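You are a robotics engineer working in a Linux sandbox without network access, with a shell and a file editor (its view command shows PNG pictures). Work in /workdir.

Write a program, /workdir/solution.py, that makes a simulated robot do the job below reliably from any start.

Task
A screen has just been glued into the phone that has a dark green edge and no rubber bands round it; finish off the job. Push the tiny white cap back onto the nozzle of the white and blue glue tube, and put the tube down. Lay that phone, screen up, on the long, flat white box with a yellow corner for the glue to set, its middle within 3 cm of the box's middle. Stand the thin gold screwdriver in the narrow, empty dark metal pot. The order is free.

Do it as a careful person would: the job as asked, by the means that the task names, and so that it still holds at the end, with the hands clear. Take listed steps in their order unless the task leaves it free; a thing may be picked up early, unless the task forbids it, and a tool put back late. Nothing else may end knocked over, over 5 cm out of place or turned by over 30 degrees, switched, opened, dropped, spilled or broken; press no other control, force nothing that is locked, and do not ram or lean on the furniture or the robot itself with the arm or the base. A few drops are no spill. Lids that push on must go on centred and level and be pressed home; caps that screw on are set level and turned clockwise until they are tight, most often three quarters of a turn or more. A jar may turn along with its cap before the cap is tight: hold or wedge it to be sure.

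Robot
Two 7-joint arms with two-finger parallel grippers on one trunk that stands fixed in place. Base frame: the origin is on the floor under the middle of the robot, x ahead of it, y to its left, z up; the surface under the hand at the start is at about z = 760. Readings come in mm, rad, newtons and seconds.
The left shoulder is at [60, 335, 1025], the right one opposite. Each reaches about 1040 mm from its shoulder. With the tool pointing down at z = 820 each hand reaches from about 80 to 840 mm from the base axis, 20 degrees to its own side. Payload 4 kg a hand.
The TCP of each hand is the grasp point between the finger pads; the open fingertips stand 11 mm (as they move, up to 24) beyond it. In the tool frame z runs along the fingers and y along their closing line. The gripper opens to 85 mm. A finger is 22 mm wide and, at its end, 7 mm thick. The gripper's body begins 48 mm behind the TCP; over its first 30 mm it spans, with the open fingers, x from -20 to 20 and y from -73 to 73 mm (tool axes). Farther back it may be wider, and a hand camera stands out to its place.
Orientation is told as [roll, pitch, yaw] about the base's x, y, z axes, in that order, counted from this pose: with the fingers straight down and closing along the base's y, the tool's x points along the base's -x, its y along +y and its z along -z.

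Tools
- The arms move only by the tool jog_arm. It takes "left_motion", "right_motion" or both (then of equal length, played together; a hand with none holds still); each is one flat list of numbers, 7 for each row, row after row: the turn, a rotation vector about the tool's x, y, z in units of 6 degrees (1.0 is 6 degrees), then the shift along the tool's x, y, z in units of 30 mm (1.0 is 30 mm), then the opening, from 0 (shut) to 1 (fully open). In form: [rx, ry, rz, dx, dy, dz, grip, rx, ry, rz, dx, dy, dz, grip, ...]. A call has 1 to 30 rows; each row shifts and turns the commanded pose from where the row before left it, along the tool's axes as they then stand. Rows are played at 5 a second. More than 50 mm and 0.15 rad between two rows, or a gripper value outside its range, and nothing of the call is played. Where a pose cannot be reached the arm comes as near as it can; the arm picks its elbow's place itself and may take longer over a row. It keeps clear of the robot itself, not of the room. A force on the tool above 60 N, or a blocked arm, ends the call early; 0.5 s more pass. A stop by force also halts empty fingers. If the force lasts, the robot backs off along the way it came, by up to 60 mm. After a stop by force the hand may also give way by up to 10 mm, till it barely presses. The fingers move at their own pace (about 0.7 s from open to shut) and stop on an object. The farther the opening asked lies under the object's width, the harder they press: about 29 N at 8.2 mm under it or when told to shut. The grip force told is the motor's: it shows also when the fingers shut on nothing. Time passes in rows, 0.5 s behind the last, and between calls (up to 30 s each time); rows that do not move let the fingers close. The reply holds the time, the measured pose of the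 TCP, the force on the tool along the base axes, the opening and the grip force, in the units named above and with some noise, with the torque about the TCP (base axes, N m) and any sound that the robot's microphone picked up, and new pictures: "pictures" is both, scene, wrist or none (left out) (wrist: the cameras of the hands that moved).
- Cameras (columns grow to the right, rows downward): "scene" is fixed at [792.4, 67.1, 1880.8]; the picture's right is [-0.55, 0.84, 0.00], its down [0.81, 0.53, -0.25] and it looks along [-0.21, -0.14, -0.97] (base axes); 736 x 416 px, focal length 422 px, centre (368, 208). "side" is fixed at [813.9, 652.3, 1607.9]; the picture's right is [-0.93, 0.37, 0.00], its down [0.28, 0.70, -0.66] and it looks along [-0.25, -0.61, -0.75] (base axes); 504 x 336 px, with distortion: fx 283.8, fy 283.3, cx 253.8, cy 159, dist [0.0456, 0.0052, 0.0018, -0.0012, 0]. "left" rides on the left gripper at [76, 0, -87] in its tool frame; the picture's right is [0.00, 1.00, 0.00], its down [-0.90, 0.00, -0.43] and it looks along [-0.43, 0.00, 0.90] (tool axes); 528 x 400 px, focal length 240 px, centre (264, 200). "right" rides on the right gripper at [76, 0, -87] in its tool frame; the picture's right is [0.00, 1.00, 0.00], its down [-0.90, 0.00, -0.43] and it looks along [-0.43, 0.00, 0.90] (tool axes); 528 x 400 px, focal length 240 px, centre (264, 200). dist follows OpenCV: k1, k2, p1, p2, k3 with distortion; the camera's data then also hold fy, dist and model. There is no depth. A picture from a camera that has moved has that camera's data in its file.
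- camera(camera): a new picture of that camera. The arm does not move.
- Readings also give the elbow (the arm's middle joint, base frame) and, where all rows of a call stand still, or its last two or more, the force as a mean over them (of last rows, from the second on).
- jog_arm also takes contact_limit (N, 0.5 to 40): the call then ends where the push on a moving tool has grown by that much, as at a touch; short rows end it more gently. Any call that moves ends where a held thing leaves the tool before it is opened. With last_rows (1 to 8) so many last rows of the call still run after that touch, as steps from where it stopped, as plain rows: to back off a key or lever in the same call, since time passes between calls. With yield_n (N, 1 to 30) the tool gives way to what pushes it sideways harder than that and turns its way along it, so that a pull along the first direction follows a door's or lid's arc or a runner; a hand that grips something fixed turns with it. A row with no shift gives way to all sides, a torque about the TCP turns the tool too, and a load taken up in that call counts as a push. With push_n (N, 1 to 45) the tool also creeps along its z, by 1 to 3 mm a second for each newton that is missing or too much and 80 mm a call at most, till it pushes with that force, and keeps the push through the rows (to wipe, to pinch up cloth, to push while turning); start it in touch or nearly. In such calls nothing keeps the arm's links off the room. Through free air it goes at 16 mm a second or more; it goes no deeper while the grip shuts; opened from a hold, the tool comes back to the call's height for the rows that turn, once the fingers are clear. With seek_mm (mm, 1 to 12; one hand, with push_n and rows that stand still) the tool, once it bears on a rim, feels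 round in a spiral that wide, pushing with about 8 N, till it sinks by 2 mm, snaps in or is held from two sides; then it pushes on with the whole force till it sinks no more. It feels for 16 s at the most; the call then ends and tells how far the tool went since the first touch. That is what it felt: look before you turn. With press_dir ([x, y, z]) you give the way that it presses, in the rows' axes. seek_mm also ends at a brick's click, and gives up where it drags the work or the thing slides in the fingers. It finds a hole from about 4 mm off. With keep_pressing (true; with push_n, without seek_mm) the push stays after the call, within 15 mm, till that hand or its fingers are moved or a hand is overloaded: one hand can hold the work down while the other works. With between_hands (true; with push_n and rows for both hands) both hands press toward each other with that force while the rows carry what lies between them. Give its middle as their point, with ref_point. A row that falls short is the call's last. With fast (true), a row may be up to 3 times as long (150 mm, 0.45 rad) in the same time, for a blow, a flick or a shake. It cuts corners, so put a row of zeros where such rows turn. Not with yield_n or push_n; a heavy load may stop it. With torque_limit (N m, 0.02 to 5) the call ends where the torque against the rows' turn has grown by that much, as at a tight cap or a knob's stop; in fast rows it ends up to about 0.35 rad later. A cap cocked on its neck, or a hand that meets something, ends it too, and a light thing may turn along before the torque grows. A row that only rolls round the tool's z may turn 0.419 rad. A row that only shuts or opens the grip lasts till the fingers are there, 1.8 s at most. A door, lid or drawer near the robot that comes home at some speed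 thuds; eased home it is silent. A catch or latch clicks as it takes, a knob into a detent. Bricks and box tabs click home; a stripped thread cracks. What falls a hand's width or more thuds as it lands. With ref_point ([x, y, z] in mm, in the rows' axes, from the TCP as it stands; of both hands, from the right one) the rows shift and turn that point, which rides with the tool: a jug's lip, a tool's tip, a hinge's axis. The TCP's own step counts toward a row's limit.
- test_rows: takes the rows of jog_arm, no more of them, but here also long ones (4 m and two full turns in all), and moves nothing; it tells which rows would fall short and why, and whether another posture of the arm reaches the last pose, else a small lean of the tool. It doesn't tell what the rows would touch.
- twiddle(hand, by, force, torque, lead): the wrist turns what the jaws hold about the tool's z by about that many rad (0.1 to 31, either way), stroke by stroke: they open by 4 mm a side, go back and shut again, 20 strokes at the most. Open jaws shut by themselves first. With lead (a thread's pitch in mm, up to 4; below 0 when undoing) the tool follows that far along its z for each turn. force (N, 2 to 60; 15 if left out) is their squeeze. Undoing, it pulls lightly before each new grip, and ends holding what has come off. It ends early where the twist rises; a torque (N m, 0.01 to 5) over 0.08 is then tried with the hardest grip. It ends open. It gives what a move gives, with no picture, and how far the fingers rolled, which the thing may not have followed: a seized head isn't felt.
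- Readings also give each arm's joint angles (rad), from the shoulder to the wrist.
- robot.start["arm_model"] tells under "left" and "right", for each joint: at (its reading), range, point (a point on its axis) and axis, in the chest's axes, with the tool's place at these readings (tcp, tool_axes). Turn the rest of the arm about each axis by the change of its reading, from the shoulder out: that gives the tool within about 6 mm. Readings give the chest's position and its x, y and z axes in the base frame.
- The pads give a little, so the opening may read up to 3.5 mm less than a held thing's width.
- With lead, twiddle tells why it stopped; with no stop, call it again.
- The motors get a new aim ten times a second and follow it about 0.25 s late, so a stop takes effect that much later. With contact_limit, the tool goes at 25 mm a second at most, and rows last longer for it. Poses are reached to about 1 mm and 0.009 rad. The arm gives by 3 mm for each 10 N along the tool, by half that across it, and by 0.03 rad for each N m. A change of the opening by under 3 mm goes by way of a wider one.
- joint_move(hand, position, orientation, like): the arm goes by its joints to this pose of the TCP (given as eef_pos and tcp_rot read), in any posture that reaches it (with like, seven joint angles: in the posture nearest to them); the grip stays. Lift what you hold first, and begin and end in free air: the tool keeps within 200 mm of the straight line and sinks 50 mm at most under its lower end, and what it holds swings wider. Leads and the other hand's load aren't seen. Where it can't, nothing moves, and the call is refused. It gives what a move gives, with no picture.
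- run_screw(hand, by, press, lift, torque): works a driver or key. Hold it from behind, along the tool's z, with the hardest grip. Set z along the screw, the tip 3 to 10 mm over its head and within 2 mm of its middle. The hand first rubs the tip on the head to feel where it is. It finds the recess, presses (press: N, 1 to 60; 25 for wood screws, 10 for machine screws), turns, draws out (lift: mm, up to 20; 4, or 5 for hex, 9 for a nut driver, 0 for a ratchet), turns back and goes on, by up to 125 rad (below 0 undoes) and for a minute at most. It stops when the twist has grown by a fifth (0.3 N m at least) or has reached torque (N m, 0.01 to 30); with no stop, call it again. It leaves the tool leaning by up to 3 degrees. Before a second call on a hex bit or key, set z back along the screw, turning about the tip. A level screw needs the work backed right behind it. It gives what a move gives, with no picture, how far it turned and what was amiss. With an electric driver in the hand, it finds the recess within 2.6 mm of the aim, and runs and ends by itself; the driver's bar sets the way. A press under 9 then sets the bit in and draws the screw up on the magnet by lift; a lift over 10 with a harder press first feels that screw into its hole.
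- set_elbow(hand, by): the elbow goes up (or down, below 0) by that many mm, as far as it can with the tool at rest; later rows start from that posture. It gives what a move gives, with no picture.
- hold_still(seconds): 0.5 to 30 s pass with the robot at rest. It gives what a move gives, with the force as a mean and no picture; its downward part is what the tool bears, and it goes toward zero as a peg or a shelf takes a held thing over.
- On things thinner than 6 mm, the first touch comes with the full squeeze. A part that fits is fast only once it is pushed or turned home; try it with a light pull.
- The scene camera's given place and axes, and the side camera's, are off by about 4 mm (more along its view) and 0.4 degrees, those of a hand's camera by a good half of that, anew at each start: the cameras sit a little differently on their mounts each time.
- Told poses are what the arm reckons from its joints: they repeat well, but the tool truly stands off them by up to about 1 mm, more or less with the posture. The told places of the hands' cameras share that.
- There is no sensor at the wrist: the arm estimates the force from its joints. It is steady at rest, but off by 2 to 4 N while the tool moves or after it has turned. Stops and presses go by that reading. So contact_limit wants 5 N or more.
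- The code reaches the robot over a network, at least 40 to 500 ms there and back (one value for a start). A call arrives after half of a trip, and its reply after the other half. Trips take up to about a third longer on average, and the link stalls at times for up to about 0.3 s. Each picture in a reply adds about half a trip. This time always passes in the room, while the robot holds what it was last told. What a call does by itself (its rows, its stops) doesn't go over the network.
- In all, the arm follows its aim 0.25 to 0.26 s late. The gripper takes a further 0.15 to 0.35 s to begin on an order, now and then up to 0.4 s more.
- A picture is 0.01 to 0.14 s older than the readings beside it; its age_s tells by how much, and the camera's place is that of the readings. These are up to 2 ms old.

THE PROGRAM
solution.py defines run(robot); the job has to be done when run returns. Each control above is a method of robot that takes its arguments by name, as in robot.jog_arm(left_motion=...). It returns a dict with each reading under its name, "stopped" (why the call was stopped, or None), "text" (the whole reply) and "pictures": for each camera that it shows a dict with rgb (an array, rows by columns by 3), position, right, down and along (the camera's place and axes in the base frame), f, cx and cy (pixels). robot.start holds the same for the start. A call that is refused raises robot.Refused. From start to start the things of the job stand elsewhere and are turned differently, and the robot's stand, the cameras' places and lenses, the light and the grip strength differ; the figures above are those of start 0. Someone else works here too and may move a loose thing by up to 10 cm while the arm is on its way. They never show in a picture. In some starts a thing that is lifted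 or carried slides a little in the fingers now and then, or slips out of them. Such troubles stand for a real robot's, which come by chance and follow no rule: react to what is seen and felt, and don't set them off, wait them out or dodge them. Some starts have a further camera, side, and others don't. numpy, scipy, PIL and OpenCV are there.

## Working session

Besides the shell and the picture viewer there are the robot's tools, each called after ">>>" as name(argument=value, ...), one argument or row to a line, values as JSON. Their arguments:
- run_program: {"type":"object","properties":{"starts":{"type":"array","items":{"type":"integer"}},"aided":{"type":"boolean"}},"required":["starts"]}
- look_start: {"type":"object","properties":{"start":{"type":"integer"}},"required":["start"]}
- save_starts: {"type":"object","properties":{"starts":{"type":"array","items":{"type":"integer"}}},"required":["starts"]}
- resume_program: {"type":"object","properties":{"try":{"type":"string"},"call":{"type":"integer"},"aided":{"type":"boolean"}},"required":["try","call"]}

Start 0 reads:
time_s: 0.0
left_eef_pos: [416.3, 196.0, 1074.7]
left_tcp_rot: [0.0, -0.003, 0.002]
left_wrist_force: [0.0, 0.0, 0.0]
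left_ft_torque: [0.0, 0.0, 0.0]
left_finger_gap: 85.1
left_grip_force: 0.1
left_joint angles: [0.016, 0.192, -0.419, 1.569, 0.08, 1.393, 2.697]
left_elbow: [138.0, 335.0, 1438.0]
right_eef_pos: [511.9, -182.0, 1046.8]
right_tcp_rot: [0.0, 0.0, 0.0]
right_wrist_force: [0.0, 0.0, 0.0]
right_ft_torque: [0.0, 0.0, 0.0]
right_finger_gap: 85.1
right_grip_force: 0.1
right_joint angles: [-0.161, 0.522, -0.812, 1.321, 0.374, 1.45, 2.517]
right_elbow: [262.0, -369.9, 1392.0]
chest position: [0.0, 0.0, 1024.7]
chest axes: [[1.0, 0.0, 0.0], [0.0, 1.0, 0.0], [0.0, 0.0, 1.0]]
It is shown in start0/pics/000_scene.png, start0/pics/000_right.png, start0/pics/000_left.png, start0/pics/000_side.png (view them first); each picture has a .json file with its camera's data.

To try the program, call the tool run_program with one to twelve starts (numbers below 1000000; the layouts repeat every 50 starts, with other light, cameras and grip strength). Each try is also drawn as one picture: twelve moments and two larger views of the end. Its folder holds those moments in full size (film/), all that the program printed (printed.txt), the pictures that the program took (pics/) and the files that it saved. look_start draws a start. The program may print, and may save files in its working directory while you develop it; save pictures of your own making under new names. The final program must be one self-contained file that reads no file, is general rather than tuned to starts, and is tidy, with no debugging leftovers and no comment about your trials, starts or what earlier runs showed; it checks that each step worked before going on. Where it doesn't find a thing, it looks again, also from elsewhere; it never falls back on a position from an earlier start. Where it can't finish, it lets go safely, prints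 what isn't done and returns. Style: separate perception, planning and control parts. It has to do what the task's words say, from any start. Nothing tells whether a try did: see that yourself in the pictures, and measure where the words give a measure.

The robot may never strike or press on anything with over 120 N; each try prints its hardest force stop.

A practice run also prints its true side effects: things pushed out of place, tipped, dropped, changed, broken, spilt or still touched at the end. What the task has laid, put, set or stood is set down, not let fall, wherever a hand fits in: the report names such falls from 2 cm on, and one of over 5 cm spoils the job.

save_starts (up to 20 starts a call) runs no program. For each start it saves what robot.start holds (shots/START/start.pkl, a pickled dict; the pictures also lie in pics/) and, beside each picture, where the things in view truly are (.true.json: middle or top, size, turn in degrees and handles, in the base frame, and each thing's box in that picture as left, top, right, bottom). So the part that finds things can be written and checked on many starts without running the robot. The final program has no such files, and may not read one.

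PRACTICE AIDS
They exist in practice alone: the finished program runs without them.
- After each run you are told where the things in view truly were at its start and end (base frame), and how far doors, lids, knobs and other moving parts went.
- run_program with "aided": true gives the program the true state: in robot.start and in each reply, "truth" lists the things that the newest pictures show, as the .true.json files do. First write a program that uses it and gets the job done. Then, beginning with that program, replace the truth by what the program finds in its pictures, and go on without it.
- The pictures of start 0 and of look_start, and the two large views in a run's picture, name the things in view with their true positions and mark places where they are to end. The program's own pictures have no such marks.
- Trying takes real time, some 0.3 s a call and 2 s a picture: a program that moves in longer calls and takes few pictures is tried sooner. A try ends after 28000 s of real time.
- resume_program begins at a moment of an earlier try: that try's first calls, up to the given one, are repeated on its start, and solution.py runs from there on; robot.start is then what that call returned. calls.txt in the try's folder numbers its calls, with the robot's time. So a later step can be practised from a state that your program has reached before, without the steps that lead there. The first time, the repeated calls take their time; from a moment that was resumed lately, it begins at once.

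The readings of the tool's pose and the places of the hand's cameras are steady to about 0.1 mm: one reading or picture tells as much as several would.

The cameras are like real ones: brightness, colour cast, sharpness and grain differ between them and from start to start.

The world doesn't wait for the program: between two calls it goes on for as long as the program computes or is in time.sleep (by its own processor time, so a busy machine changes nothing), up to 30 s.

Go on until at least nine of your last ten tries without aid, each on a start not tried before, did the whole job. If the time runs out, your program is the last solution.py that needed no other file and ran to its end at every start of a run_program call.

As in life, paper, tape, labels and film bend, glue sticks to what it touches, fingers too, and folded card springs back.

```bash
cd /workdir; ls -laR . | head -50; for f in start0/pics/*.json; do echo $f; cat $f; echo; done; nproc; free -g; python3 -c "import cv2, scipy, numpy; print(cv2.__version__, scipy.__version__, numpy.__version__)"; pip list 2>/dev/null
```

```text
.:
total 16
drwxr-xr-x  4 agent agent 4096 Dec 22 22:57 .
drwxr-xr-x 22 root  root  4096 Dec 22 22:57 ..
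drwxr-xr-x  2 agent agent 4096 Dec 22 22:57 pics
drwxr-xr-x  3 agent agent 4096 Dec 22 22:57 start0

./pics:
total 8
drwxr-xr-x 2 agent agent 4096 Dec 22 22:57 .
drwxr-xr-x 4 agent agent 4096 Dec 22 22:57 ..

./start0:
total 12
drwxr-xr-x 3 agent agent 4096 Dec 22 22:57 .
drwxr-xr-x 4 agent agent 4096 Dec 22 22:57 ..
drwxr-xr-x 2 agent agent 4096 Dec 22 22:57 pics

./start0/pics:
total 1328
drwxr-xr-x 2 agent agent   4096 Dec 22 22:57 .
drwxr-xr-x 3 agent agent   4096 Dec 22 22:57 ..
-rw-r--r-- 1 agent agent    192 Jan  1  1970 000_left.json
-rw-r--r-- 1 agent agent 311109 Jan  1  1970 000_left.png
-rw-r--r-- 1 agent agent    194 Jan  1  1970 000_right.json
-rw-r--r-- 1 agent agent 252467 Jan  1  1970 000_right.png
-rw-r--r-- 1 agent agent    195 Jan  1  1970 000_scene.json
-rw-r--r-- 1 agent agent 512175 Jan  1  1970 000_scene.png
-rw-r--r-- 1 agent agent    274 Jan  1  1970 000_side.json
-rw-r--r-- 1 agent agent 251715 Jan  1  1970 000_side.png
start0/pics/000_left.json
{"position": [338.9, 195.1, 1160.7], "right": [-0.002, 1.0, -0.0002], "down": [0.9017, 0.002, 0.4324], "along": [0.4324, 0.0006, -0.9017], "f": 239.9, "cx": 264.0, "cy": 200.0, "age_s": 0.021}
start0/pics/000_right.json
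{"position": [437.1, -182.3, 1133.1], "right": [-0.0006, 1.0, 0.0006], "down": [0.9031, 0.0003, 0.4294], "along": [0.4294, 0.0007, -0.9031], "f": 239.9, "cx": 264.0, "cy": 200.0, "age_s": 0.042}
start0/pics/000_scene.json
{"position": [792.4, 67.1, 1880.8], "right": [-0.5452, 0.8383, 0.0], "down": [0.8112, 0.5276, -0.2521], "along": [-0.2113, -0.1374, -0.9677], "f": 421.9, "cx": 368.0, "cy": 208.0, "age_s": 0.105}
start0/pics/000_side.json
{"position": [813.9, 652.3, 1607.9], "right": [-0.9283, 0.3718, 0.0], "down": [0.2787, 0.6959, -0.6619], "along": [-0.2461, -0.6144, -0.7496], "f": 283.8, "cx": 253.8, "cy": 159.0, "fy": 283.3, "dist": [0.0456, 0.0052, 0.0018, -0.0012, 0], "model": "radial", "age_s": 0.089}
2
               total        used        free      shared  buff/cache   available
Mem:               3           0           3           0           0           3
Swap:              0           0           0
4.12.0 1.16.1 2.3.5
```

View /workdir/start0/pics/000_scene.png

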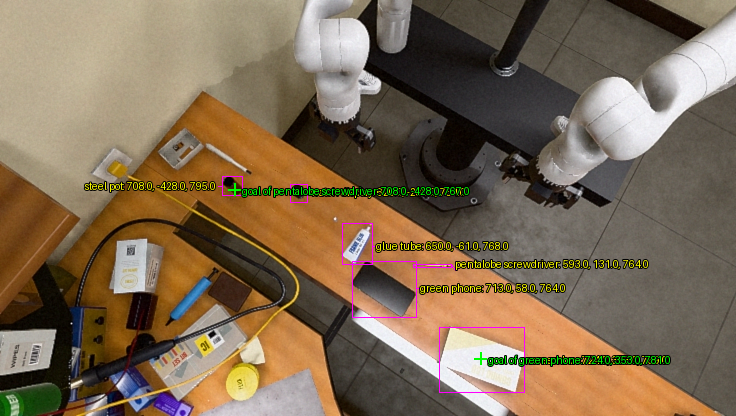

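View /workdir/start0/pics/000_right.png

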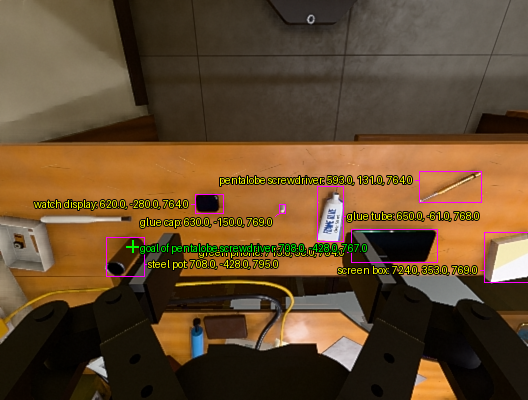

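View /workdir/start0/pics/000_left.png

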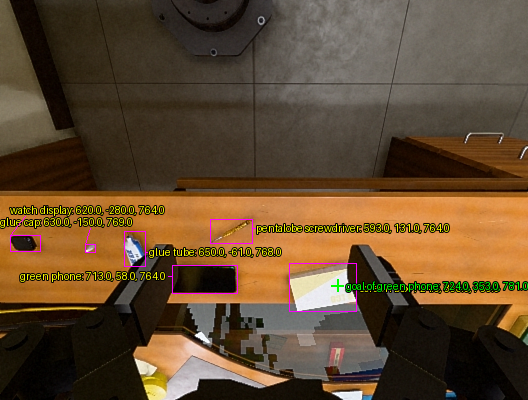

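View /workdir/start0/pics/000_side.png

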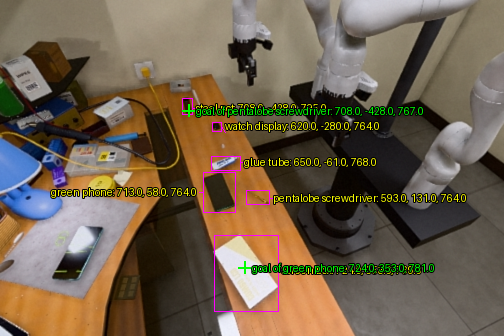

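>>> save_starts(
  starts=[0,1,2,3,4,5,6,7,8,9,10,11,12,13,14,15,16,17,18,19],
)

```text
shots/0: start.pkl, pics/000_scene.true.json, pics/000_right.true.json, pics/000_left.true.json, pics/000_side.true.json
shots/1: start.pkl, pics/000_scene.true.json, pics/000_right.true.json, pics/000_left.true.json, pics/000_side.true.json
shots/2: start.pkl, pics/000_scene.true.json, pics/000_right.true.json, pics/000_left.true.json, pics/000_side.true.json
shots/3: start.pkl, pics/000_scene.true.json, pics/000_right.true.json, pics/000_left.true.json, pics/000_side.true.json
shots/4: start.pkl, pics/000_scene.true.json, pics/000_right.true.json, pics/000_left.true.json, pics/000_side.true.json
shots/5: start.pkl, pics/000_scene.true.json, pics/000_right.true.json, pics/000_left.true.json, pics/000_side.true.json
shots/6: start.pkl, pics/000_scene.true.json, pics/000_right.true.json, pics/000_left.true.json, pics/000_side.true.json
shots/7: start.pkl, pics/000_scene.true.json, pics/000_right.true.json, pics/000_left.true.json, pics/000_side.true.json
shots/8: start.pkl, pics/000_scene.true.json, pics/000_right.true.json, pics/000_left.true.json, pics/000_side.true.json
shots/9: start.pkl, pics/000_scene.true.json, pics/000_right.true.json, pics/000_left.true.json, pics/000_side.true.json
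shots/10: start.pkl, pics/000_scene.true.json, pics/000_right.true.json, pics/000_left.true.json, pics/000_side.true.json
shots/11: start.pkl, pics/000_scene.true.json, pics/000_right.true.json, pics/000_left.true.json, pics/000_side.true.json
shots/12: start.pkl, pics/000_scene.true.json, pics/000_right.true.json, pics/000_left.true.json, pics/000_side.true.json
shots/13: start.pkl, pics/000_scene.true.json, pics/000_right.true.json, pics/000_left.true.json, pics/000_side.true.json
shots/14: start.pkl, pics/000_scene.true.json, pics/000_right.true.json, pics/000_left.true.json, pics/000_side.true.json
shots/15: start.pkl, pics/000_scene.true.json, pics/000_right.true.json, pics/000_left.true.json, pics/000_side.true.json
shots/16: start.pkl, pics/000_scene.true.json, pics/000_right.true.json, pics/000_left.true.json, pics/000_side.true.json
shots/17: start.pkl, pics/000_scene.true.json, pics/000_right.true.json, pics/000_left.true.json, pics/000_side.true.json
shots/18: start.pkl, pics/000_scene.true.json, pics/000_right.true.json, pics/000_left.true.json, pics/000_side.true.json
shots/19: start.pkl, pics/000_scene.true.json, pics/000_right.true.json, pics/000_left.true.json, pics/000_side.true.json
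```

```bash
cd /workdir; ls shots/0 shots/0/pics; cat shots/0/pics/000_scene.true.json; echo; cat shots/0/pics/000_right.true.json; python3 -c "
import pickle
d=pickle.load(open('shots/0/start.pkl','rb'))
for k,v in d.items():
    if k=='pictures':
        for c,p in v.items(): print(c,{a:(b if a!='rgb' else b.shape) for a,b in p.items()})
    else: print(k,repr(v))
"
```

```text
shots/0:
pics
start.pkl

shots/0/pics:
000_left.json
000_left.png
000_left.true.json
000_right.json
000_right.png
000_right.true.json
000_scene.json
000_scene.png
000_scene.true.json
000_side.json
000_side.png
000_side.true.json
{"time_s": 0.0, "things": [{"name": "glue tube", "centre": [650.0, -61.0, 768.0], "size": [42.0, 24.0, 102.0], "yaw": -90.0, "tilt": 84, "foot_top_z": [749.0, 788.0], "box": [342, 223, 372, 264]}, {"name": "green phone", "centre": [713.0, 58.0, 764.0], "size": [158.0, 74.0, 8.0], "yaw": -90.0, "tilt": 0, "foot_top_z": [760.0, 768.0], "box": [352, 261, 416, 317]}, {"name": "screen box", "centre": [724.0, 353.0, 769.0], "size": [190.0, 95.0, 18.0], "yaw": -76.0, "tilt": 0, "foot_top_z": [760.0, 778.0], "box": [439, 327, 524, 392]}, {"name": "pentalobe screwdriver", "centre": [593.0, 131.0, 764.0], "size": [100.0, 7.0, 8.0], "yaw": 122.0, "tilt": 0, "foot_top_z": [760.0, 768.0], "box": [413, 264, 451, 267]}, {"name": "steel pot", "centre": [708.0, -428.0, 795.0], "size": [32.0, 32.0, 70.0], "yaw": -37.0, "tilt": 0, "foot_top_z": [760.0, 830.0], "box": [222, 176, 242, 195]}, {"name": "glue cap", "centre": [630.0, -150.0, 769.0], "size": [11.0, 11.0, 18.0], "yaw": -90.0, "tilt": 0, "foot_top_z": [760.0, 778.0]}, {"name": "watch display", "centre": [620.0, -280.0, 764.0], "size": [40.0, 34.0, 9.0], "yaw": -90.0, "tilt": 0, "foot_top_z": [760.0, 769.0], "box": [290, 184, 307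, 202]}]}
{"time_s": 0.0, "things": [{"name": "glue tube", "centre": [650.0, -61.0, 768.0], "size": [42.0, 24.0, 102.0], "yaw": -90.0, "tilt": 84, "foot_top_z": [749.0, 788.0], "box": [317, 186, 343, 241]}, {"name": "green phone", "centre": [713.0, 58.0, 764.0], "size": [158.0, 74.0, 8.0], "yaw": -90.0, "tilt": 0, "foot_top_z": [760.0, 768.0], "box": [351, 229, 437, 262]}, {"name": "screen box", "centre": [724.0, 353.0, 769.0], "size": [190.0, 95.0, 18.0], "yaw": -76.0, "tilt": 0, "foot_top_z": [760.0, 778.0], "box": [484, 232, 528, 282]}, {"name": "pentalobe screwdriver", "centre": [593.0, 131.0, 764.0], "size": [100.0, 7.0, 8.0], "yaw": 122.0, "tilt": 0, "foot_top_z": [760.0, 768.0], "box": [419, 171, 481, 202]}, {"name": "steel pot", "centre": [708.0, -428.0, 795.0], "size": [32.0, 32.0, 70.0], "yaw": -37.0, "tilt": 0, "foot_top_z": [760.0, 830.0], "box": [106, 237, 144, 276]}, {"name": "glue cap", "centre": [630.0, -150.0, 769.0], "size": [11.0, 11.0, 18.0], "yaw": -90.0, "tilt": 0, "foot_top_z": [760.0, 778.0], "box": [279, 204, 285, 213]}, {"name": "watch display", "centre": [620.0, -280.0, 764.0], "size": [40.0, 34.0, 9.0], "yaw": -90.0, "tilt": 0, "foot_top_z": [760.0, 769.0], "box": [195, 194, 223, 213]}]}stopped None
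text 'time_s: 0.0\nleft_eef_pos: [416.3, 196.0, 1074.7]\nleft_tcp_rot: [0.0, -0.003, 0.002]\nleft_wrist_force: [0.0, 0.0, 0.0]\nleft_ft_torque: [0.0, 0.0, 0.0]\nleft_finger_gap: 85.1\nleft_grip_force: 0.1\nleft_joint angles: [0.016, 0.192, -0.419, 1.569, 0.08, 1.393, 2.697]\nleft_elbow: [138.0, 335.0, 1438.0]\nright_eef_pos: [511.9, -182.0, 1046.8]\nright_tcp_rot: [0.0, 0.0, 0.0]\nright_wrist_force: [0.0, 0.0, 0.0]\nright_ft_torque: [0.0, 0.0, 0.0]\nright_finger_gap: 85.1\nright_grip_force: 0.1\nright_joint angles: [-0.161, 0.522, -0.812, 1.321, 0.374, 1.45, 2.517]\nright_elbow: [262.0, -369.9, 1392.0]\nchest position: [0.0, 0.0, 1024.7]\nchest axes: [[1.0, 0.0, 0.0], [0.0, 1.0, 0.0], [0.0, 0.0, 1.0]]'
time_s 0.0
left_eef_pos [416.3, 196.0, 1074.7]
left_tcp_rot [0.0, -0.003, 0.002]
left_wrist_force [0.0, 0.0, 0.0]
left_ft_torque [0.0, 0.0, 0.0]
left_finger_gap 85.1
left_grip_force 0.1
left_joint angles [0.016, 0.192, -0.419, 1.569, 0.08, 1.393, 2.697]
left_elbow [138.0, 335.0, 1438.0]
right_eef_pos [511.9, -182.0, 1046.8]
right_tcp_rot [0.0, 0.0, 0.0]
right_wrist_force [0.0, 0.0, 0.0]
right_ft_torque [0.0, 0.0, 0.0]
right_finger_gap 85.1
right_grip_force 0.1
right_joint angles [-0.161, 0.522, -0.812, 1.321, 0.374, 1.45, 2.517]
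right_elbow [262.0, -369.9, 1392.0]
chest position [0.0, 0.0, 1024.7]
chest axes [[1.0, 0.0, 0.0], [0.0, 1.0, 0.0], [0.0, 0.0, 1.0]]
scene {'position': array([ 792.4,   67.1, 1880.8]), 'right': array([-0.5452,  0.8383,  0.    ]), 'down': array([ 0.8112,  0.5276, -0.2521]), 'along': array([-0.2113, -0.1374, -0.9677]), 'f': 421.9, 'cx': 368.0, 'cy': 208.0, 'age_s': 0.105, 'rgb': (416, 736, 3)}
right {'position': array([ 437.1, -182.3, 1133.1]), 'right': array([-6.e-04,  1.e+00,  6.e-04]), 'down': array([9.031e-01, 3.000e-04, 4.294e-01]), 'along': array([ 4.294e-01,  7.000e-04, -9.031e-01]), 'f': 239.9, 'cx': 264.0, 'cy': 200.0, 'age_s': 0.042, 'rgb': (400, 528, 3)}
left {'position': array([ 338.9,  195.1, 1160.7]), 'right': array([-2.e-03,  1.e+00, -2.e-04]), 'down': array([0.9017, 0.002 , 0.4324]), 'along': array([ 4.324e-01,  6.000e-04, -9.017e-01]), 'f': 239.9, 'cx': 264.0, 'cy': 200.0, 'age_s': 0.021, 'rgb': (400, 528, 3)}
side {'position': array([ 813.9,  652.3, 1607.9]), 'right': array([-0.9283,  0.3718,  0.    ]), 'down': array([ 0.2787,  0.6959, -0.6619]), 'along': array([-0.2461, -0.6144, -0.7496]), 'f': 283.8, 'cx': 253.8, 'cy': 159.0, 'fy': 283.3, 'dist': array([ 0.0456,  0.0052,  0.0018, -0.0012,  0.    ]), 'model': 'radial', 'age_s': 0.089, 'rgb': (336, 504, 3)}
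arm_model {'left': {'at': [0.01553, 0.19286, -0.41958, 1.56975, 0.08029, 1.39242, 2.69723], 'range': [[-3.05433, 3.05433], [-2.19911, 2.19911], [-3.05433, 3.05433], [0.03491, 2.53073], [-3.05433, 3.05433], [-2.04204, 2.04204], [-3.05433, 3.05433]], 'point': [[60.0, 330.0, -128.4], [60.1, 335.4, 0.0], [100.5, 341.1, 206.5], [138.2, 334.7, 413.5], [321.0, 241.1, 377.7], [415.3, 196.3, 359.3], [415.8, 196.1, 191.8]], 'axis': [[0.0, 0.0, -1.0], [0.0156, 0.9999, 0.0], [0.1916, -0.003, 0.9815], [0.414, 0.9069, -0.078], [0.8901, -0.4212, -0.174], [0.4279, 0.9038, 0.001], [0.0035, -0.0006, -1.0]], 'slides': [False, False, False, False, False, False, False], 'tcp': [416.3, 196.0, 49.8], 'tool_axes': [[-1.0, -0.0022, -0.0035], [-0.0022, 1.0, -0.0006], [0.0035, -0.0006, -1.0]]}, 'right': {'at': [-0.16022, 0.52273, -0.81088, 1.32139, 0.37315, 1.45054, 2.51624], 'range': [[-3.05433, 3.05433], [-2.19911, 2.19911], [-3.05433, 3.05433], [0.03491, 2.53073], [-3.05433, 3.05433], [-2.04204, 2.04204], [-3.05433, 3.05433]], 'point': [[60.0, -330.0, -128.4], [59.1, -335.3, 0.0], [161.8, -358.4, 182.3], [262.2, -370.1, 366.9], [426.7, -243.9, 344.3], [511.8, -182.2, 331.6], [511.8, -182.0, 164.2]], 'axis': [[0.0, 0.0, 1.0], [0.1595, 0.9872, 0.0], [-0.4928, 0.0796, -0.8665], [-0.5102, 0.7802, 0.3619], [-0.8047, -0.5816, 0.1195], [-0.5858, 0.8105, 0.0], [-0.0003, -0.0003, 1.0]], 'slides': [False, False, False, False, False, False, False], 'tcp': [511.8, -182.0, 22.1], 'tool_axes': [[-1.0, -0.0005, -0.0003], [-0.0005, 1.0, 0.0003], [0.0003, 0.0003, -1.0]]}}
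```

>>> save_starts(
  starts=[20,21,22,23,24,25,26,27,28,29,30,31,32,33,34],
)

```text
shots/20: start.pkl, pics/000_scene.true.json, pics/000_right.true.json, pics/000_left.true.json, pics/000_side.true.json
shots/21: start.pkl, pics/000_scene.true.json, pics/000_right.true.json, pics/000_left.true.json, pics/000_side.true.json
shots/22: start.pkl, pics/000_scene.true.json, pics/000_right.true.json, pics/000_left.true.json, pics/000_side.true.json
shots/23: start.pkl, pics/000_scene.true.json, pics/000_right.true.json, pics/000_left.true.json, pics/000_side.true.json
shots/24: start.pkl, pics/000_scene.true.json, pics/000_right.true.json, pics/000_left.true.json, pics/000_side.true.json
shots/25: start.pkl, pics/000_scene.true.json, pics/000_right.true.json, pics/000_left.true.json, pics/000_side.true.json
shots/26: start.pkl, pics/000_scene.true.json, pics/000_right.true.json, pics/000_left.true.json, pics/000_side.true.json
shots/27: start.pkl, pics/000_scene.true.json, pics/000_right.true.json, pics/000_left.true.json, pics/000_side.true.json
shots/28: start.pkl, pics/000_scene.true.json, pics/000_right.true.json, pics/000_left.true.json, pics/000_side.true.json
shots/29: start.pkl, pics/000_scene.true.json, pics/000_right.true.json, pics/000_left.true.json, pics/000_side.true.json
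shots/30: start.pkl, pics/000_scene.true.json, pics/000_right.true.json, pics/000_left.true.json, pics/000_side.true.json
shots/31: start.pkl, pics/000_scene.true.json, pics/000_right.true.json, pics/000_left.true.json, pics/000_side.true.json
shots/32: start.pkl, pics/000_scene.true.json, pics/000_right.true.json, pics/000_left.true.json, pics/000_side.true.json
shots/33: start.pkl, pics/000_scene.true.json, pics/000_right.true.json, pics/000_left.true.json, pics/000_side.true.json
shots/34: start.pkl, pics/000_scene.true.json, pics/000_right.true.json, pics/000_left.true.json, pics/000_side.true.json
```

```bash
cd /workdir; mkdir -p dev; cat > dev/summ.py <<'E'
import pickle,json,glob,os
for s in sorted(int(x) for x in os.listdir('shots')):
    d=pickle.load(open(f'shots/{s}/start.pkl','rb'))
    th={}
    for f in glob.glob(f'shots/{s}/pics/*.true.json'):
        for t in json.load(open(f))['things']: th[t['name']]=t
    print('==',s,list(d['pictures']),d['left_eef_pos'],d['right_eef_pos'],d['chest position'],d['pictures']['scene']['position'],d['pictures']['scene']['f'],d['pictures']['left']['f'])
    for n in sorted(th):
        t=th[n]; print('   ',n,t['centre'],t['size'],t['yaw'],t['tilt'],t['foot_top_z'])
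E
python3 dev/summ.py | head -190
```

```text
== 0 ['scene', 'right', 'left', 'side'] [416.3, 196.0, 1074.7] [511.9, -182.0, 1046.8] [0.0, 0.0, 1024.7] [ 792.4   67.1 1880.8] 421.9 239.9
    glue cap [630.0, -150.0, 769.0] [11.0, 11.0, 18.0] -90.0 0 [760.0, 778.0]
    glue tube [650.0, -61.0, 768.0] [42.0, 24.0, 102.0] -90.0 84 [749.0, 788.0]
    green phone [713.0, 58.0, 764.0] [158.0, 74.0, 8.0] -90.0 0 [760.0, 768.0]
    pentalobe screwdriver [593.0, 131.0, 764.0] [100.0, 7.0, 8.0] 122.0 0 [760.0, 768.0]
    screen box [724.0, 353.0, 769.0] [190.0, 95.0, 18.0] -76.0 0 [760.0, 778.0]
    steel pot [708.0, -428.0, 795.0] [32.0, 32.0, 70.0] -37.0 0 [760.0, 830.0]
    watch display [620.0, -280.0, 764.0] [40.0, 34.0, 9.0] -90.0 0 [760.0, 769.0]
== 1 ['scene', 'right', 'left', 'side'] [498.0, 218.0, 1057.3] [497.7, -218.3, 1043.6] [0.0, -0.1, 1024.7] [ 621.8  152.2 1863.1] 338.6 239.9
    glue cap [630.0, -200.0, 769.0] [11.0, 11.0, 18.0] -90.0 0 [760.0, 778.0]
    glue tube [649.0, -111.0, 768.0] [42.0, 24.0, 102.0] -90.0 84 [749.0, 788.0]
    green phone [783.0, 79.0, 764.0] [158.0, 74.0, 8.0] -90.0 0 [760.0, 768.0]
    pentalobe screwdriver [753.0, -79.0, 764.0] [100.0, 7.0, 8.0] 110.0 0 [760.0, 768.0]
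    screen box [764.0, 365.0, 769.0] [190.0, 95.0, 18.0] -89.0 0 [760.0, 778.0]
    steel pot [554.0, -259.0, 795.0] [32.0, 32.0, 70.0] -94.0 0 [760.0, 830.0]
    watch display [620.0, -330.0, 764.0] [40.0, 34.0, 9.0] -90.0 0 [760.0, 769.0]
== 2 ['scene', 'right', 'left', 'side'] [435.0, 149.7, 1086.4] [408.9, -210.3, 1139.4] [0.1, 0.1, 1024.8] [ 935.4  115.2 1858.4] 407.8 239.9
    glue tube [749.0, -111.0, 768.0] [42.0, 24.0, 102.0] -90.0 84 [749.0, 788.0]
    green phone [840.0, 163.0, 764.0] [158.0, 74.0, 8.0] -90.0 0 [760.0, 768.0]
    pentalobe screwdriver [700.0, 19.0, 764.0] [100.0, 7.0, 8.0] -93.0 0 [760.0, 768.0]
    screen box [807.0, 435.0, 769.0] [190.0, 95.0, 18.0] -162.0 0 [760.0, 778.0]
    steel pot [810.0, -349.0, 795.0] [32.0, 32.0, 70.0] 70.0 0 [760.0, 830.0]
== 3 ['scene', 'right', 'left', 'side'] [432.8, 155.2, 1080.6] [414.7, -198.7, 1113.1] [-0.1, 0.1, 1024.7] [ 630.   171.  1821.4] 355.4 239.9
    glue cap [680.0, -200.0, 769.0] [11.0, 11.0, 18.0] -90.0 0 [760.0, 778.0]
    glue tube [699.0, -111.0, 768.0] [42.0, 24.0, 102.0] -90.0 84 [749.0, 788.0]
    green phone [626.0, 188.0, 764.0] [158.0, 74.0, 8.0] -90.0 0 [760.0, 768.0]
    pentalobe screwdriver [600.0, -86.0, 764.0] [100.0, 7.0, 8.0] -98.0 0 [760.0, 768.0]
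    screen box [809.0, 254.0, 769.0] [190.0, 95.0, 18.0] 30.0 0 [760.0, 778.0]
    steel pot [670.0, -391.0, 795.0] [32.0, 32.0, 70.0] 163.0 0 [760.0, 830.0]
== 4 ['scene', 'right', 'left', 'side'] [491.2, 233.5, 1048.1] [315.9, -565.8, 1061.5] [0.0, -0.0, 1024.7] [ 865.6  231.5 1896.2] 373.7 239.9
    glue tube [699.0, -111.0, 768.0] [42.0, 24.0, 102.0] -90.0 84 [749.0, 788.0]
    green phone [757.0, 85.0, 764.0] [158.0, 74.0, 8.0] -90.0 0 [760.0, 768.0]
    pentalobe screwdriver [579.0, 56.0, 764.0] [100.0, 7.0, 8.0] 85.0 0 [760.0, 768.0]
    screen box [737.0, 371.0, 769.0] [190.0, 95.0, 18.0] 10.0 0 [760.0, 778.0]
    steel pot [611.0, -145.0, 795.0] [32.0, 32.0, 70.0] -152.0 0 [760.0, 830.0]
== 5 ['scene', 'right', 'left', 'side'] [442.4, 126.1, 1094.6] [475.5, -262.9, 1071.7] [-0.1, 0.0, 1024.8] [ 814.4  -78.8 1753.7] 500.6 239.9
    glue cap [680.0, -200.0, 769.0] [11.0, 11.0, 18.0] -90.0 0 [760.0, 778.0]
    glue tube [699.0, -111.0, 768.0] [42.0, 24.0, 102.0] -90.0 84 [749.0, 788.0]
    green phone [837.0, -45.0, 764.0] [158.0, 74.0, 8.0] -90.0 0 [760.0, 768.0]
    pentalobe screwdriver [743.0, -194.0, 764.0] [100.0, 7.0, 8.0] -56.0 0 [760.0, 768.0]
    screen box [828.0, 134.0, 769.0] [190.0, 95.0, 18.0] 25.0 0 [760.0, 778.0]
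    steel pot [822.0, -320.0, 795.0] [32.0, 32.0, 70.0] -125.0 0 [760.0, 830.0]
    watch display [670.0, -330.0, 764.0] [40.0, 34.0, 9.0] -90.0 0 [760.0, 769.0]
== 6 ['scene', 'right', 'left', 'side'] [366.8, 84.3, 1137.2] [479.4, -256.7, 1080.6] [-0.1, -0.0, 1024.9] [ 795.6 -115.4 1878.1] 571.5 239.9
    glue cap [630.0, -250.0, 769.0] [11.0, 11.0, 18.0] -90.0 0 [760.0, 778.0]
    glue tube [649.0, -161.0, 768.0] [42.0, 24.0, 102.0] -90.0 84 [749.0, 788.0]
    green phone [765.0, 26.0, 764.0] [158.0, 74.0, 8.0] -90.0 0 [760.0, 768.0]
    pentalobe screwdriver [642.0, -56.0, 764.0] [100.0, 7.0, 8.0] 165.0 0 [760.0, 768.0]
    screen box [668.0, 247.0, 769.0] [190.0, 95.0, 18.0] 42.0 0 [760.0, 778.0]
    steel pot [778.0, -483.0, 795.0] [32.0, 32.0, 70.0] 4.0 0 [760.0, 830.0]
    watch display [620.0, -380.0, 764.0] [40.0, 34.0, 9.0] -90.0 0 [760.0, 769.0]
== 7 ['scene', 'right', 'left', 'side'] [429.5, 163.5, 1075.1] [384.8, -252.2, 1121.0] [-0.2, -0.2, 1024.6] [ 424.8  -34.3 1821.6] 424.3 239.9
    glue cap [630.0, -200.0, 769.0] [11.0, 11.0, 18.0] -90.0 0 [760.0, 778.0]
    glue tube [649.0, -111.0, 768.0] [42.0, 24.0, 102.0] -90.0 84 [749.0, 788.0]
    green phone [756.0, -12.0, 764.0] [158.0, 74.0, 8.0] -90.0 0 [760.0, 768.0]
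    pentalobe screwdriver [753.0, -213.0, 764.0] [100.0, 7.0, 8.0] 35.0 0 [760.0, 768.0]
    screen box [768.0, 263.0, 769.0] [190.0, 95.0, 18.0] -89.0 0 [760.0, 778.0]
    steel pot [557.0, -209.0, 795.0] [32.0, 32.0, 70.0] 103.0 0 [760.0, 830.0]
    watch display [620.0, -330.0, 764.0] [40.0, 34.0, 9.0] -90.0 0 [760.0, 769.0]
== 8 ['scene', 'right', 'left', 'side'] [457.8, 293.1, 1090.7] [444.6, -117.1, 1084.3] [0.1, -0.1, 1024.7] [ 567.3  -56.4 1786.6] 478.9 239.9
    glue cap [630.0, -150.0, 769.0] [11.0, 11.0, 18.0] -90.0 0 [760.0, 778.0]
    glue tube [650.0, -61.0, 768.0] [42.0, 24.0, 102.0] -90.0 84 [749.0, 788.0]
    green phone [754.0, 295.0, 764.0] [158.0, 74.0, 8.0] -90.0 0 [760.0, 768.0]
    pentalobe screwdriver [558.0, 97.0, 764.0] [100.0, 7.0, 8.0] -74.0 0 [760.0, 768.0]
    screen box [593.0, 412.0, 769.0] [190.0, 95.0, 18.0] -80.0 0 [760.0, 778.0]
    steel pot [749.0, -45.0, 795.0] [32.0, 32.0, 70.0] 81.0 0 [760.0, 830.0]
    watch display [620.0, -280.0, 764.0] [40.0, 34.0, 9.0] -90.0 0 [760.0, 769.0]
== 9 ['scene', 'right', 'left', 'side'] [437.6, 142.3, 1077.0] [488.5, -238.4, 1072.6] [-0.0, -0.0, 1024.9] [ 426.8  240.2 1897.2] 407.3 239.9
    glue cap [680.0, -200.0, 769.0] [11.0, 11.0, 18.0] -90.0 0 [760.0, 778.0]
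    glue tube [699.0, -111.0, 768.0] [42.0, 24.0, 102.0] -90.0 84 [749.0, 788.0]
    green phone [637.0, 155.0, 764.0] [158.0, 74.0, 8.0] -90.0 0 [760.0, 768.0]
    pentalobe screwdriver [798.0, -167.0, 764.0] [100.0, 7.0, 8.0] 72.0 0 [760.0, 768.0]
    screen box [821.0, 429.0, 769.0] [190.0, 95.0, 18.0] -64.0 0 [760.0, 778.0]
    steel pot [697.0, -422.0, 795.0] [32.0, 32.0, 70.0] 25.0 0 [760.0, 830.0]
    watch display [670.0, -330.0, 764.0] [40.0, 34.0, 9.0] -90.0 0 [760.0, 769.0]
== 10 ['scene', 'right', 'left', 'side'] [435.3, 148.6, 1140.4] [404.4, -219.0, 1114.3] [-0.0, -0.1, 1024.9] [ 742.3  -71.8 1835.2] 571.5 239.9
    glue cap [630.0, -250.0, 769.0] [11.0, 11.0, 18.0] -90.0 0 [760.0, 778.0]
    glue tube [649.0, -161.0, 768.0] [42.0, 24.0, 102.0] -90.0 84 [749.0, 788.0]
    green phone [777.0, 117.0, 764.0] [158.0, 74.0, 8.0] -90.0 0 [760.0, 768.0]
    pentalobe screwdriver [558.0, 81.0, 764.0] [100.0, 7.0, 8.0] -173.0 0 [760.0, 768.0]
    screen box [708.0, 303.0, 769.0] [190.0, 95.0, 18.0] 4.0 0 [760.0, 778.0]
    steel pot [539.0, -342.0, 795.0] [32.0, 32.0, 70.0] 60.0 0 [760.0, 830.0]
    watch display [620.0, -380.0, 764.0] [40.0, 34.0, 9.0] -90.0 0 [760.0, 769.0]
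== 11 ['scene', 'right', 'left', 'side'] [420.0, 187.1, 1120.8] [431.5, -158.9, 1143.0] [-0.1, 0.0, 1024.7] [ 715.7  -53.2 1893. ] 571.5 239.9
    glue tube [699.0, -111.0, 768.0] [42.0, 24.0, 102.0] -90.0 84 [749.0, 788.0]
    green phone [698.0, 75.0, 764.0] [158.0, 74.0, 8.0] -90.0 0 [760.0, 768.0]
    pentalobe screwdriver [821.0, 106.0, 764.0] [100.0, 7.0, 8.0] 68.0 0 [760.0, 768.0]
    screen box [725.0, 333.0, 769.0] [190.0, 95.0, 18.0] 97.0 0 [760.0, 778.0]
    steel pot [671.0, -430.0, 795.0] [32.0, 32.0, 70.0] -35.0 0 [760.0, 830.0]
== 12 ['scene', 'right', 'left', 'side'] [431.2, 159.4, 1055.3] [451.9, -302.1, 1073.2] [-0.0, -0.0, 1024.9] [ 720.3 -267.4 1885. ] 375.6 239.9
    glue cap [630.0, -250.0, 769.0] [11.0, 11.0, 18.0] -90.0 0 [760.0, 778.0]
    glue tube [649.0, -161.0, 768.0] [42.0, 24.0, 102.0] -90.0 84 [749.0, 788.0]
    green phone [692.0, -37.0, 764.0] [158.0, 74.0, 8.0] -90.0 0 [760.0, 768.0]
    pentalobe screwdriver [601.0, 124.0, 764.0] [100.0, 7.0, 8.0] 17.0 0 [760.0, 768.0]
    screen box [709.0, 283.0, 769.0] [190.0, 95.0, 18.0] 117.0 0 [760.0, 778.0]
    steel pot [722.0, -516.0, 795.0] [32.0, 32.0, 70.0] 63.0 0 [760.0, 830.0]
    watch display [620.0, -380.0, 764.0] [40.0, 34.0, 9.0] -90.0 0 [760.0, 769.0]
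== 13 ['scene', 'right', 'left', 'side'] [428.4, 167.3, 1084.3] [402.5, -221.9, 1103.9] [-0.1, 0.1, 1024.9] [ 856.   -14.5 1881.9] 571.5 239.9
    glue cap [680.0, -200.0, 769.0] [11.0, 11.0, 18.0] -90.0 0 [760.0, 778.0]
    glue tube [699.0, -111.0, 768.0] [42.0, 24.0, 102.0] -90.0 84 [749.0, 788.0]
    green phone [617.0, 63.0, 764.0] [158.0, 74.0, 8.0] -90.0 0 [760.0, 768.0]
    pentalobe screwdriver [725.0, 37.0, 764.0] [100.0, 7.0, 8.0] -60.0 0 [760.0, 768.0]
    screen box [831.0, 408.0, 769.0] [190.0, 95.0, 18.0] -147.0 0 [760.0, 778.0]
    steel pot [609.0, -282.0, 795.0] [32.0, 32.0, 70.0] 65.0 0 [760.0, 830.0]
    watch display [670.0, -330.0, 764.0] [40.0, 34.0, 9.0] -90.0 0 [760.0, 769.0]
== 14 ['scene', 'right', 'left', 'side'] [431.2, 158.7, 1078.3] [478.9, -258.2, 1087.0] [-0.0, -0.1, 1024.9] [ 910.   189.3 1837.4] 527.4 239.9
    glue cap [680.0, -250.0, 769.0] [11.0, 11.0, 18.0] -90.0 0 [760.0, 778.0]
    glue tube [699.0, -161.0, 768.0] [42.0, 24.0, 102.0] -90.0 84 [749.0, 788.0]
    green phone [793.0, -41.0, 764.0] [158.0, 74.0, 8.0] -90.0 0 [760.0, 768.0]
    pentalobe screwdriver [609.0, 90.0, 764.0] [100.0, 7.0, 8.0] 71.0 0 [760.0, 768.0]
    screen box [698.0, 420.0, 769.0] [190.0, 95.0, 18.0] -138.0 0 [760.0, 778.0]
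    steel pot [629.0, -318.0, 795.0] [32.0, 32.0, 70.0] 12.0 0 [760.0, 830.0]
    watch display [670.0, -380.0, 764.0] [40.0, 34.0, 9.0] -90.0 0 [760.0, 769.0]
== 15 ['scene', 'right', 'left', 'side'] [452.6, 80.5, 1110.1] [452.9, -300.7, 1075.7] [0.2, -0.1, 1024.7] [ 655.6 -127.9 1787.9] 488.4 239.9
    glue cap [730.0, -200.0, 769.0] [11.0, 11.0, 18.0] -90.0 0 [760.0, 778.0]
    glue tube [749.0, -111.0, 768.0] [42.0, 24.0, 102.0] -90.0 84 [749.0, 788.0]
    green phone [867.0, -74.0, 764.0] [158.0, 74.0, 8.0] -90.0 0 [760.0, 768.0]
    pentalobe screwdriver [674.0, -9.0, 764.0] [100.0, 7.0, 8.0] -144.0 0 [760.0, 768.0]
    screen box [775.0, 143.0, 769.0] [190.0, 95.0, 18.0] -94.0 0 [760.0, 778.0]
    steel pot [832.0, -349.0, 795.0] [32.0, 32.0, 70.0] 23.0 0 [760.0, 830.0]
    watch display [720.0, -330.0, 764.0] [40.0, 34.0, 9.0] -90.0 0 [760.0, 769.0]
== 16 ['scene', 'right', 'left', 'side'] [426.7, 170.8, 1115.5] [486.0, -243.1, 1041.7] [0.0, -0.1, 1024.8] [ 738.7  290.9 1838.8] 381.6 239.9
    glue cap [730.0, -150.0, 769.0] [11.0, 11.0, 18.0] -90.0 0 [760.0, 778.0]
    glue tube [750.0, -61.0, 768.0] [42.0, 24.0, 102.0] -90.0 84 [749.0, 788.0]
    green phone [684.0, 201.0, 764.0] [158.0, 74.0, 8.0] -90.0 0 [760.0, 768.0]
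    pentalobe screwdriver [757.0, -148.0, 764.0] [100.0, 7.0, 8.0] -87.0 0 [760.0, 768.0]
    screen box [805.0, 342.0, 769.0] [190.0, 95.0, 18.0] -94.0 0 [760.0, 778.0]
    steel pot [867.0, -290.0, 795.0] [32.0, 32.0, 70.0] 19.0 0 [760.0, 830.0]
    watch display [720.0, -280.0, 764.0] [40.0, 34.0, 9.0] -90.0 0 [760.0, 769.0]
== 17 ['scene', 'right', 'left', 'side'] [417.9, 191.8, 1113.3] [420.8, -184.3, 1113.9] [-0.0, -0.0, 1024.8] [ 538.9   97.5 1797.9] 378.4 239.9
    glue cap [680.0, -200.0, 769.0] [11.0, 11.0, 18.0] -90.0 0 [760.0, 778.0]
    glue tube [699.0, -111.0, 768.0] [42.0, 24.0, 102.0] -90.0 84 [749.0, 788.0]
    green phone [769.0, 74.0, 764.0] [158.0, 74.0, 8.0] -90.0 0 [760.0, 768.0]
    pentalobe screwdriver [645.0, 40.0, 764.0] [100.0, 7.0, 8.0] -174.0 0 [760.0, 768.0]
    screen box [656.0, 321.0, 769.0] [190.0, 95.0, 18.0] 43.0 0 [760.0, 778.0]
    steel pot [730.0, -223.0, 795.0] [32.0, 32.0, 70.0] 67.0 0 [760.0, 830.0]
== 18 ['scene', 'right', 'left', 'side'] [462.2, 287.1, 1059.7] [367.1, -81.5, 1139.3] [0.0, -0.1, 1024.7] [ 886.1   54.  1768.6] 481.2 239.9
    glue tube [699.0, -111.0, 768.0] [42.0, 24.0, 102.0] -90.0 84 [749.0, 788.0]
    green phone [723.0, 234.0, 764.0] [158.0, 74.0, 8.0] -90.0 0 [760.0, 768.0]
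    pentalobe screwdriver [620.0, 136.0, 764.0] [100.0, 7.0, 8.0] 67.0 0 [760.0, 768.0]
    screen box [692.0, 419.0, 769.0] [190.0, 95.0, 18.0] -167.0 0 [760.0, 778.0]
    steel pot [837.0, -86.0, 795.0] [32.0, 32.0, 70.0] -85.0 0 [760.0, 830.0]
== 19 ['scene', 'right', 'left', 'side'] [440.8, 131.2, 1092.5] [416.1, -196.2, 1134.7] [-0.1, -0.0, 1024.7] [ 833.6  256.9 1760.7] 472.0 239.9
    glue tube [699.0, -111.0, 768.0] [42.0, 24.0, 102.0] -90.0 84 [749.0, 788.0]
    green phone [726.0, 16.0, 764.0] [158.0, 74.0, 8.0] -90.0 0 [760.0, 768.0]
    pentalobe screwdriver [816.0, -148.0, 764.0] [100.0, 7.0, 8.0] 6.0 0 [760.0, 768.0]
    screen box [682.0, 257.0, 769.0] [190.0, 95.0, 18.0] -87.0 0 [760.0, 778.0]
    steel pot [593.0, -106.0, 795.0] [32.0, 32.0, 70.0] -59.0 0 [760.0, 830.0]
== 20 ['scene', 'right', 'left', 'side'] [443.9, 119.2, 1121.6] [427.7, -167.7, 1100.2] [0.0, -0.2, 1024.8] [ 656.5  349.3 1808.1] 408.6 239.9
    glue cap [630.0, -200.0, 769.0] [11.0, 11.0, 18.0] -90.0 0 [760.0, 778.0]
    glue tube [649.0, -111.0, 768.0] [42.0, 24.0, 102.0] -90.0 84 [749.0, 788.0]
    green phone [708.0, 53.0, 764.0] [158.0, 74.0, 8.0] -90.0 0 [760.0, 768.0]
    pentalobe screwdriver [532.0, -68.0, 764.0] [100.0, 7.0, 8.0] -103.0 0 [760.0, 768.0]
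    screen box [625.0, 367.0, 769.0] [190.0, 95.0, 18.0] -140.0 0 [760.0, 778.0]
    steel pot [759.0, -237.0, 795.0] [32.0, 32.0, 70.0] -28.0 0 [760.0, 830.0]
    watch display [620.0, -330.0, 764.0] [40.0, 34.0, 9.0] -90.0 0 [760.0, 769.0]
== 21 ['scene', 'right', 'left', 'side'] [447.3, 105.3, 1060.4] [404.4, -219.0, 1145.9] [-0.1, -0.1, 1024.9] [ 690.7  167.7 1849.4] 387.5 239.9
    glue tube [749.0, -161.0, 768.0] [42.0, 24.0, 102.0] -90.0 84 [749.0, 788.0]
    green phone [869.0, -51.0, 764.0] [158.0, 74.0, 8.0] -90.0 0 [760.0, 768.0]
    pentalobe screwdriver [697.0, -70.0, 764.0] [100.0, 7.0, 8.0] -57.0 0 [760.0, 768.0]
    screen box [741.0, 334.0, 769.0] [190.0, 95.0, 18.0] -62.0 0 [760.0, 778.0]
    steel pot [811.0, -226.0, 795.0] [32.0, 32.0, 70.0] 106.0 0 [760.0, 830.0]
== 22 ['scene', 'right', 'left', 'side'] [463.2, 284.3, 1079.4] [419.2, -188.7, 1094.2] [-0.1, 0.1, 1024.6] [ 777.4   57.4 1790.8] 563.4 239.9
    glue cap [680.0, -150.0, 769.0] [11.0, 11.0, 18.0] -90.0 0 [760.0, 778.0]
    glue tube [700.0, -61.0, 768.0] [42.0, 24.0, 102.0] -90.0 84 [749.0, 788.0]
    green phone [763.0, 121.0, 764.0] [158.0, 74.0, 8.0] -90.0 0 [760.0, 768.0]
    pentalobe screwdriver [667.0, 74.0, 764.0] [100.0, 7.0, 8.0] -70.0 0 [760.0, 768.0]
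    screen box [743.0, 319.0, 769.0] [190.0, 95.0, 18.0] -42.0 0 [760.0, 778.0]
    steel pot [825.0, -26.0, 795.0] [32.0, 32.0, 70.0] -35.0 0 [760.0, 830.0]
    watch display [670.0, -280.0, 764.0] [40.0, 34.0, 9.0] -90.0 0 [760.0, 769.0]
== 23 ['scene', 'right', 'left', 'side'] [443.3, 122.9, 1125.2] [388.6, -245.9, 1129.5] [-0.0, -0.0, 1024.9] [ 679.5  384.7 1854. ] 330.7 239.9
    glue tube [749.0, -111.0, 768.0] [42.0, 24.0, 102.0] -90.0 84 [749.0, 788.0]
    green phone [848.0, 32.0, 764.0] [158.0, 74.0, 8.0] -90.0 0 [760.0, 768.0]
    pentalobe screwdriver [865.0, -119.0, 764.0] [100.0, 7.0, 8.0] 7.0 0 [760.0, 768.0]
    screen box [710.0, 456.0, 769.0] [190.0, 95.0, 18.0] -173.0 0 [760.0, 778.0]
    steel pot [701.0, -402.0, 795.0] [32.0, 32.0, 70.0] 105.0 0 [760.0, 830.0]
== 24 ['scene', 'right', 'left', 'side'] [443.5, 122.2, 1061.4] [402.0, -222.8, 1127.7] [0.0, 0.1, 1024.8] [ 723.2 -105.4 1893. ] 554.2 239.9
    glue tube [699.0, -111.0, 768.0] [42.0, 24.0, 102.0] -90.0 84 [749.0, 788.0]
    green phone [818.0, 12.0, 764.0] [158.0, 74.0, 8.0] -90.0 0 [760.0, 768.0]
    pentalobe screwdriver [669.0, -13.0, 764.0] [100.0, 7.0, 8.0] -57.0 0 [760.0, 768.0]
    screen box [645.0, 237.0, 769.0] [190.0, 95.0, 18.0] -82.0 0 [760.0, 778.0]
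    steel pot [811.0, -487.0, 795.0] [32.0, 32.0, 70.0] -91.0 0 [760.0, 830.0]
== 25 ['scene', 'right', 'left', 'side'] [420.6, 185.3, 1127.0] [433.1, -152.9, 1081.8] [0.0, -0.0, 1024.6] [ 572.2  427.5 1774.1] 395.2 239.9
    glue cap [630.0, -200.0, 769.0] [11.0, 11.0, 18.0] -90.0 0 [760.0, 778.0]
    glue tube [649.0, -111.0, 768.0] [42.0, 24.0, 102.0] -90.0 84 [749.0, 788.0]
    green phone [733.0, 84.0, 764.0] [158.0, 74.0, 8.0] -90.0 0 [760.0, 768.0]
    pentalobe screwdriver [594.0, 92.0, 764.0] [100.0, 7.0, 8.0] 47.0 0 [760.0, 768.0]
    screen box [673.0, 389.0, 769.0] [190.0, 95.0, 18.0] 54.0 0 [760.0, 778.0]
    steel pot [760.0, -98.0, 795.0] [32.0, 32.0, 70.0] 57.0 0 [760.0, 830.0]
    watch display [620.0, -330.0, 764.0] [40.0, 34.0, 9.0] -90.0 0 [760.0, 769.0]
```

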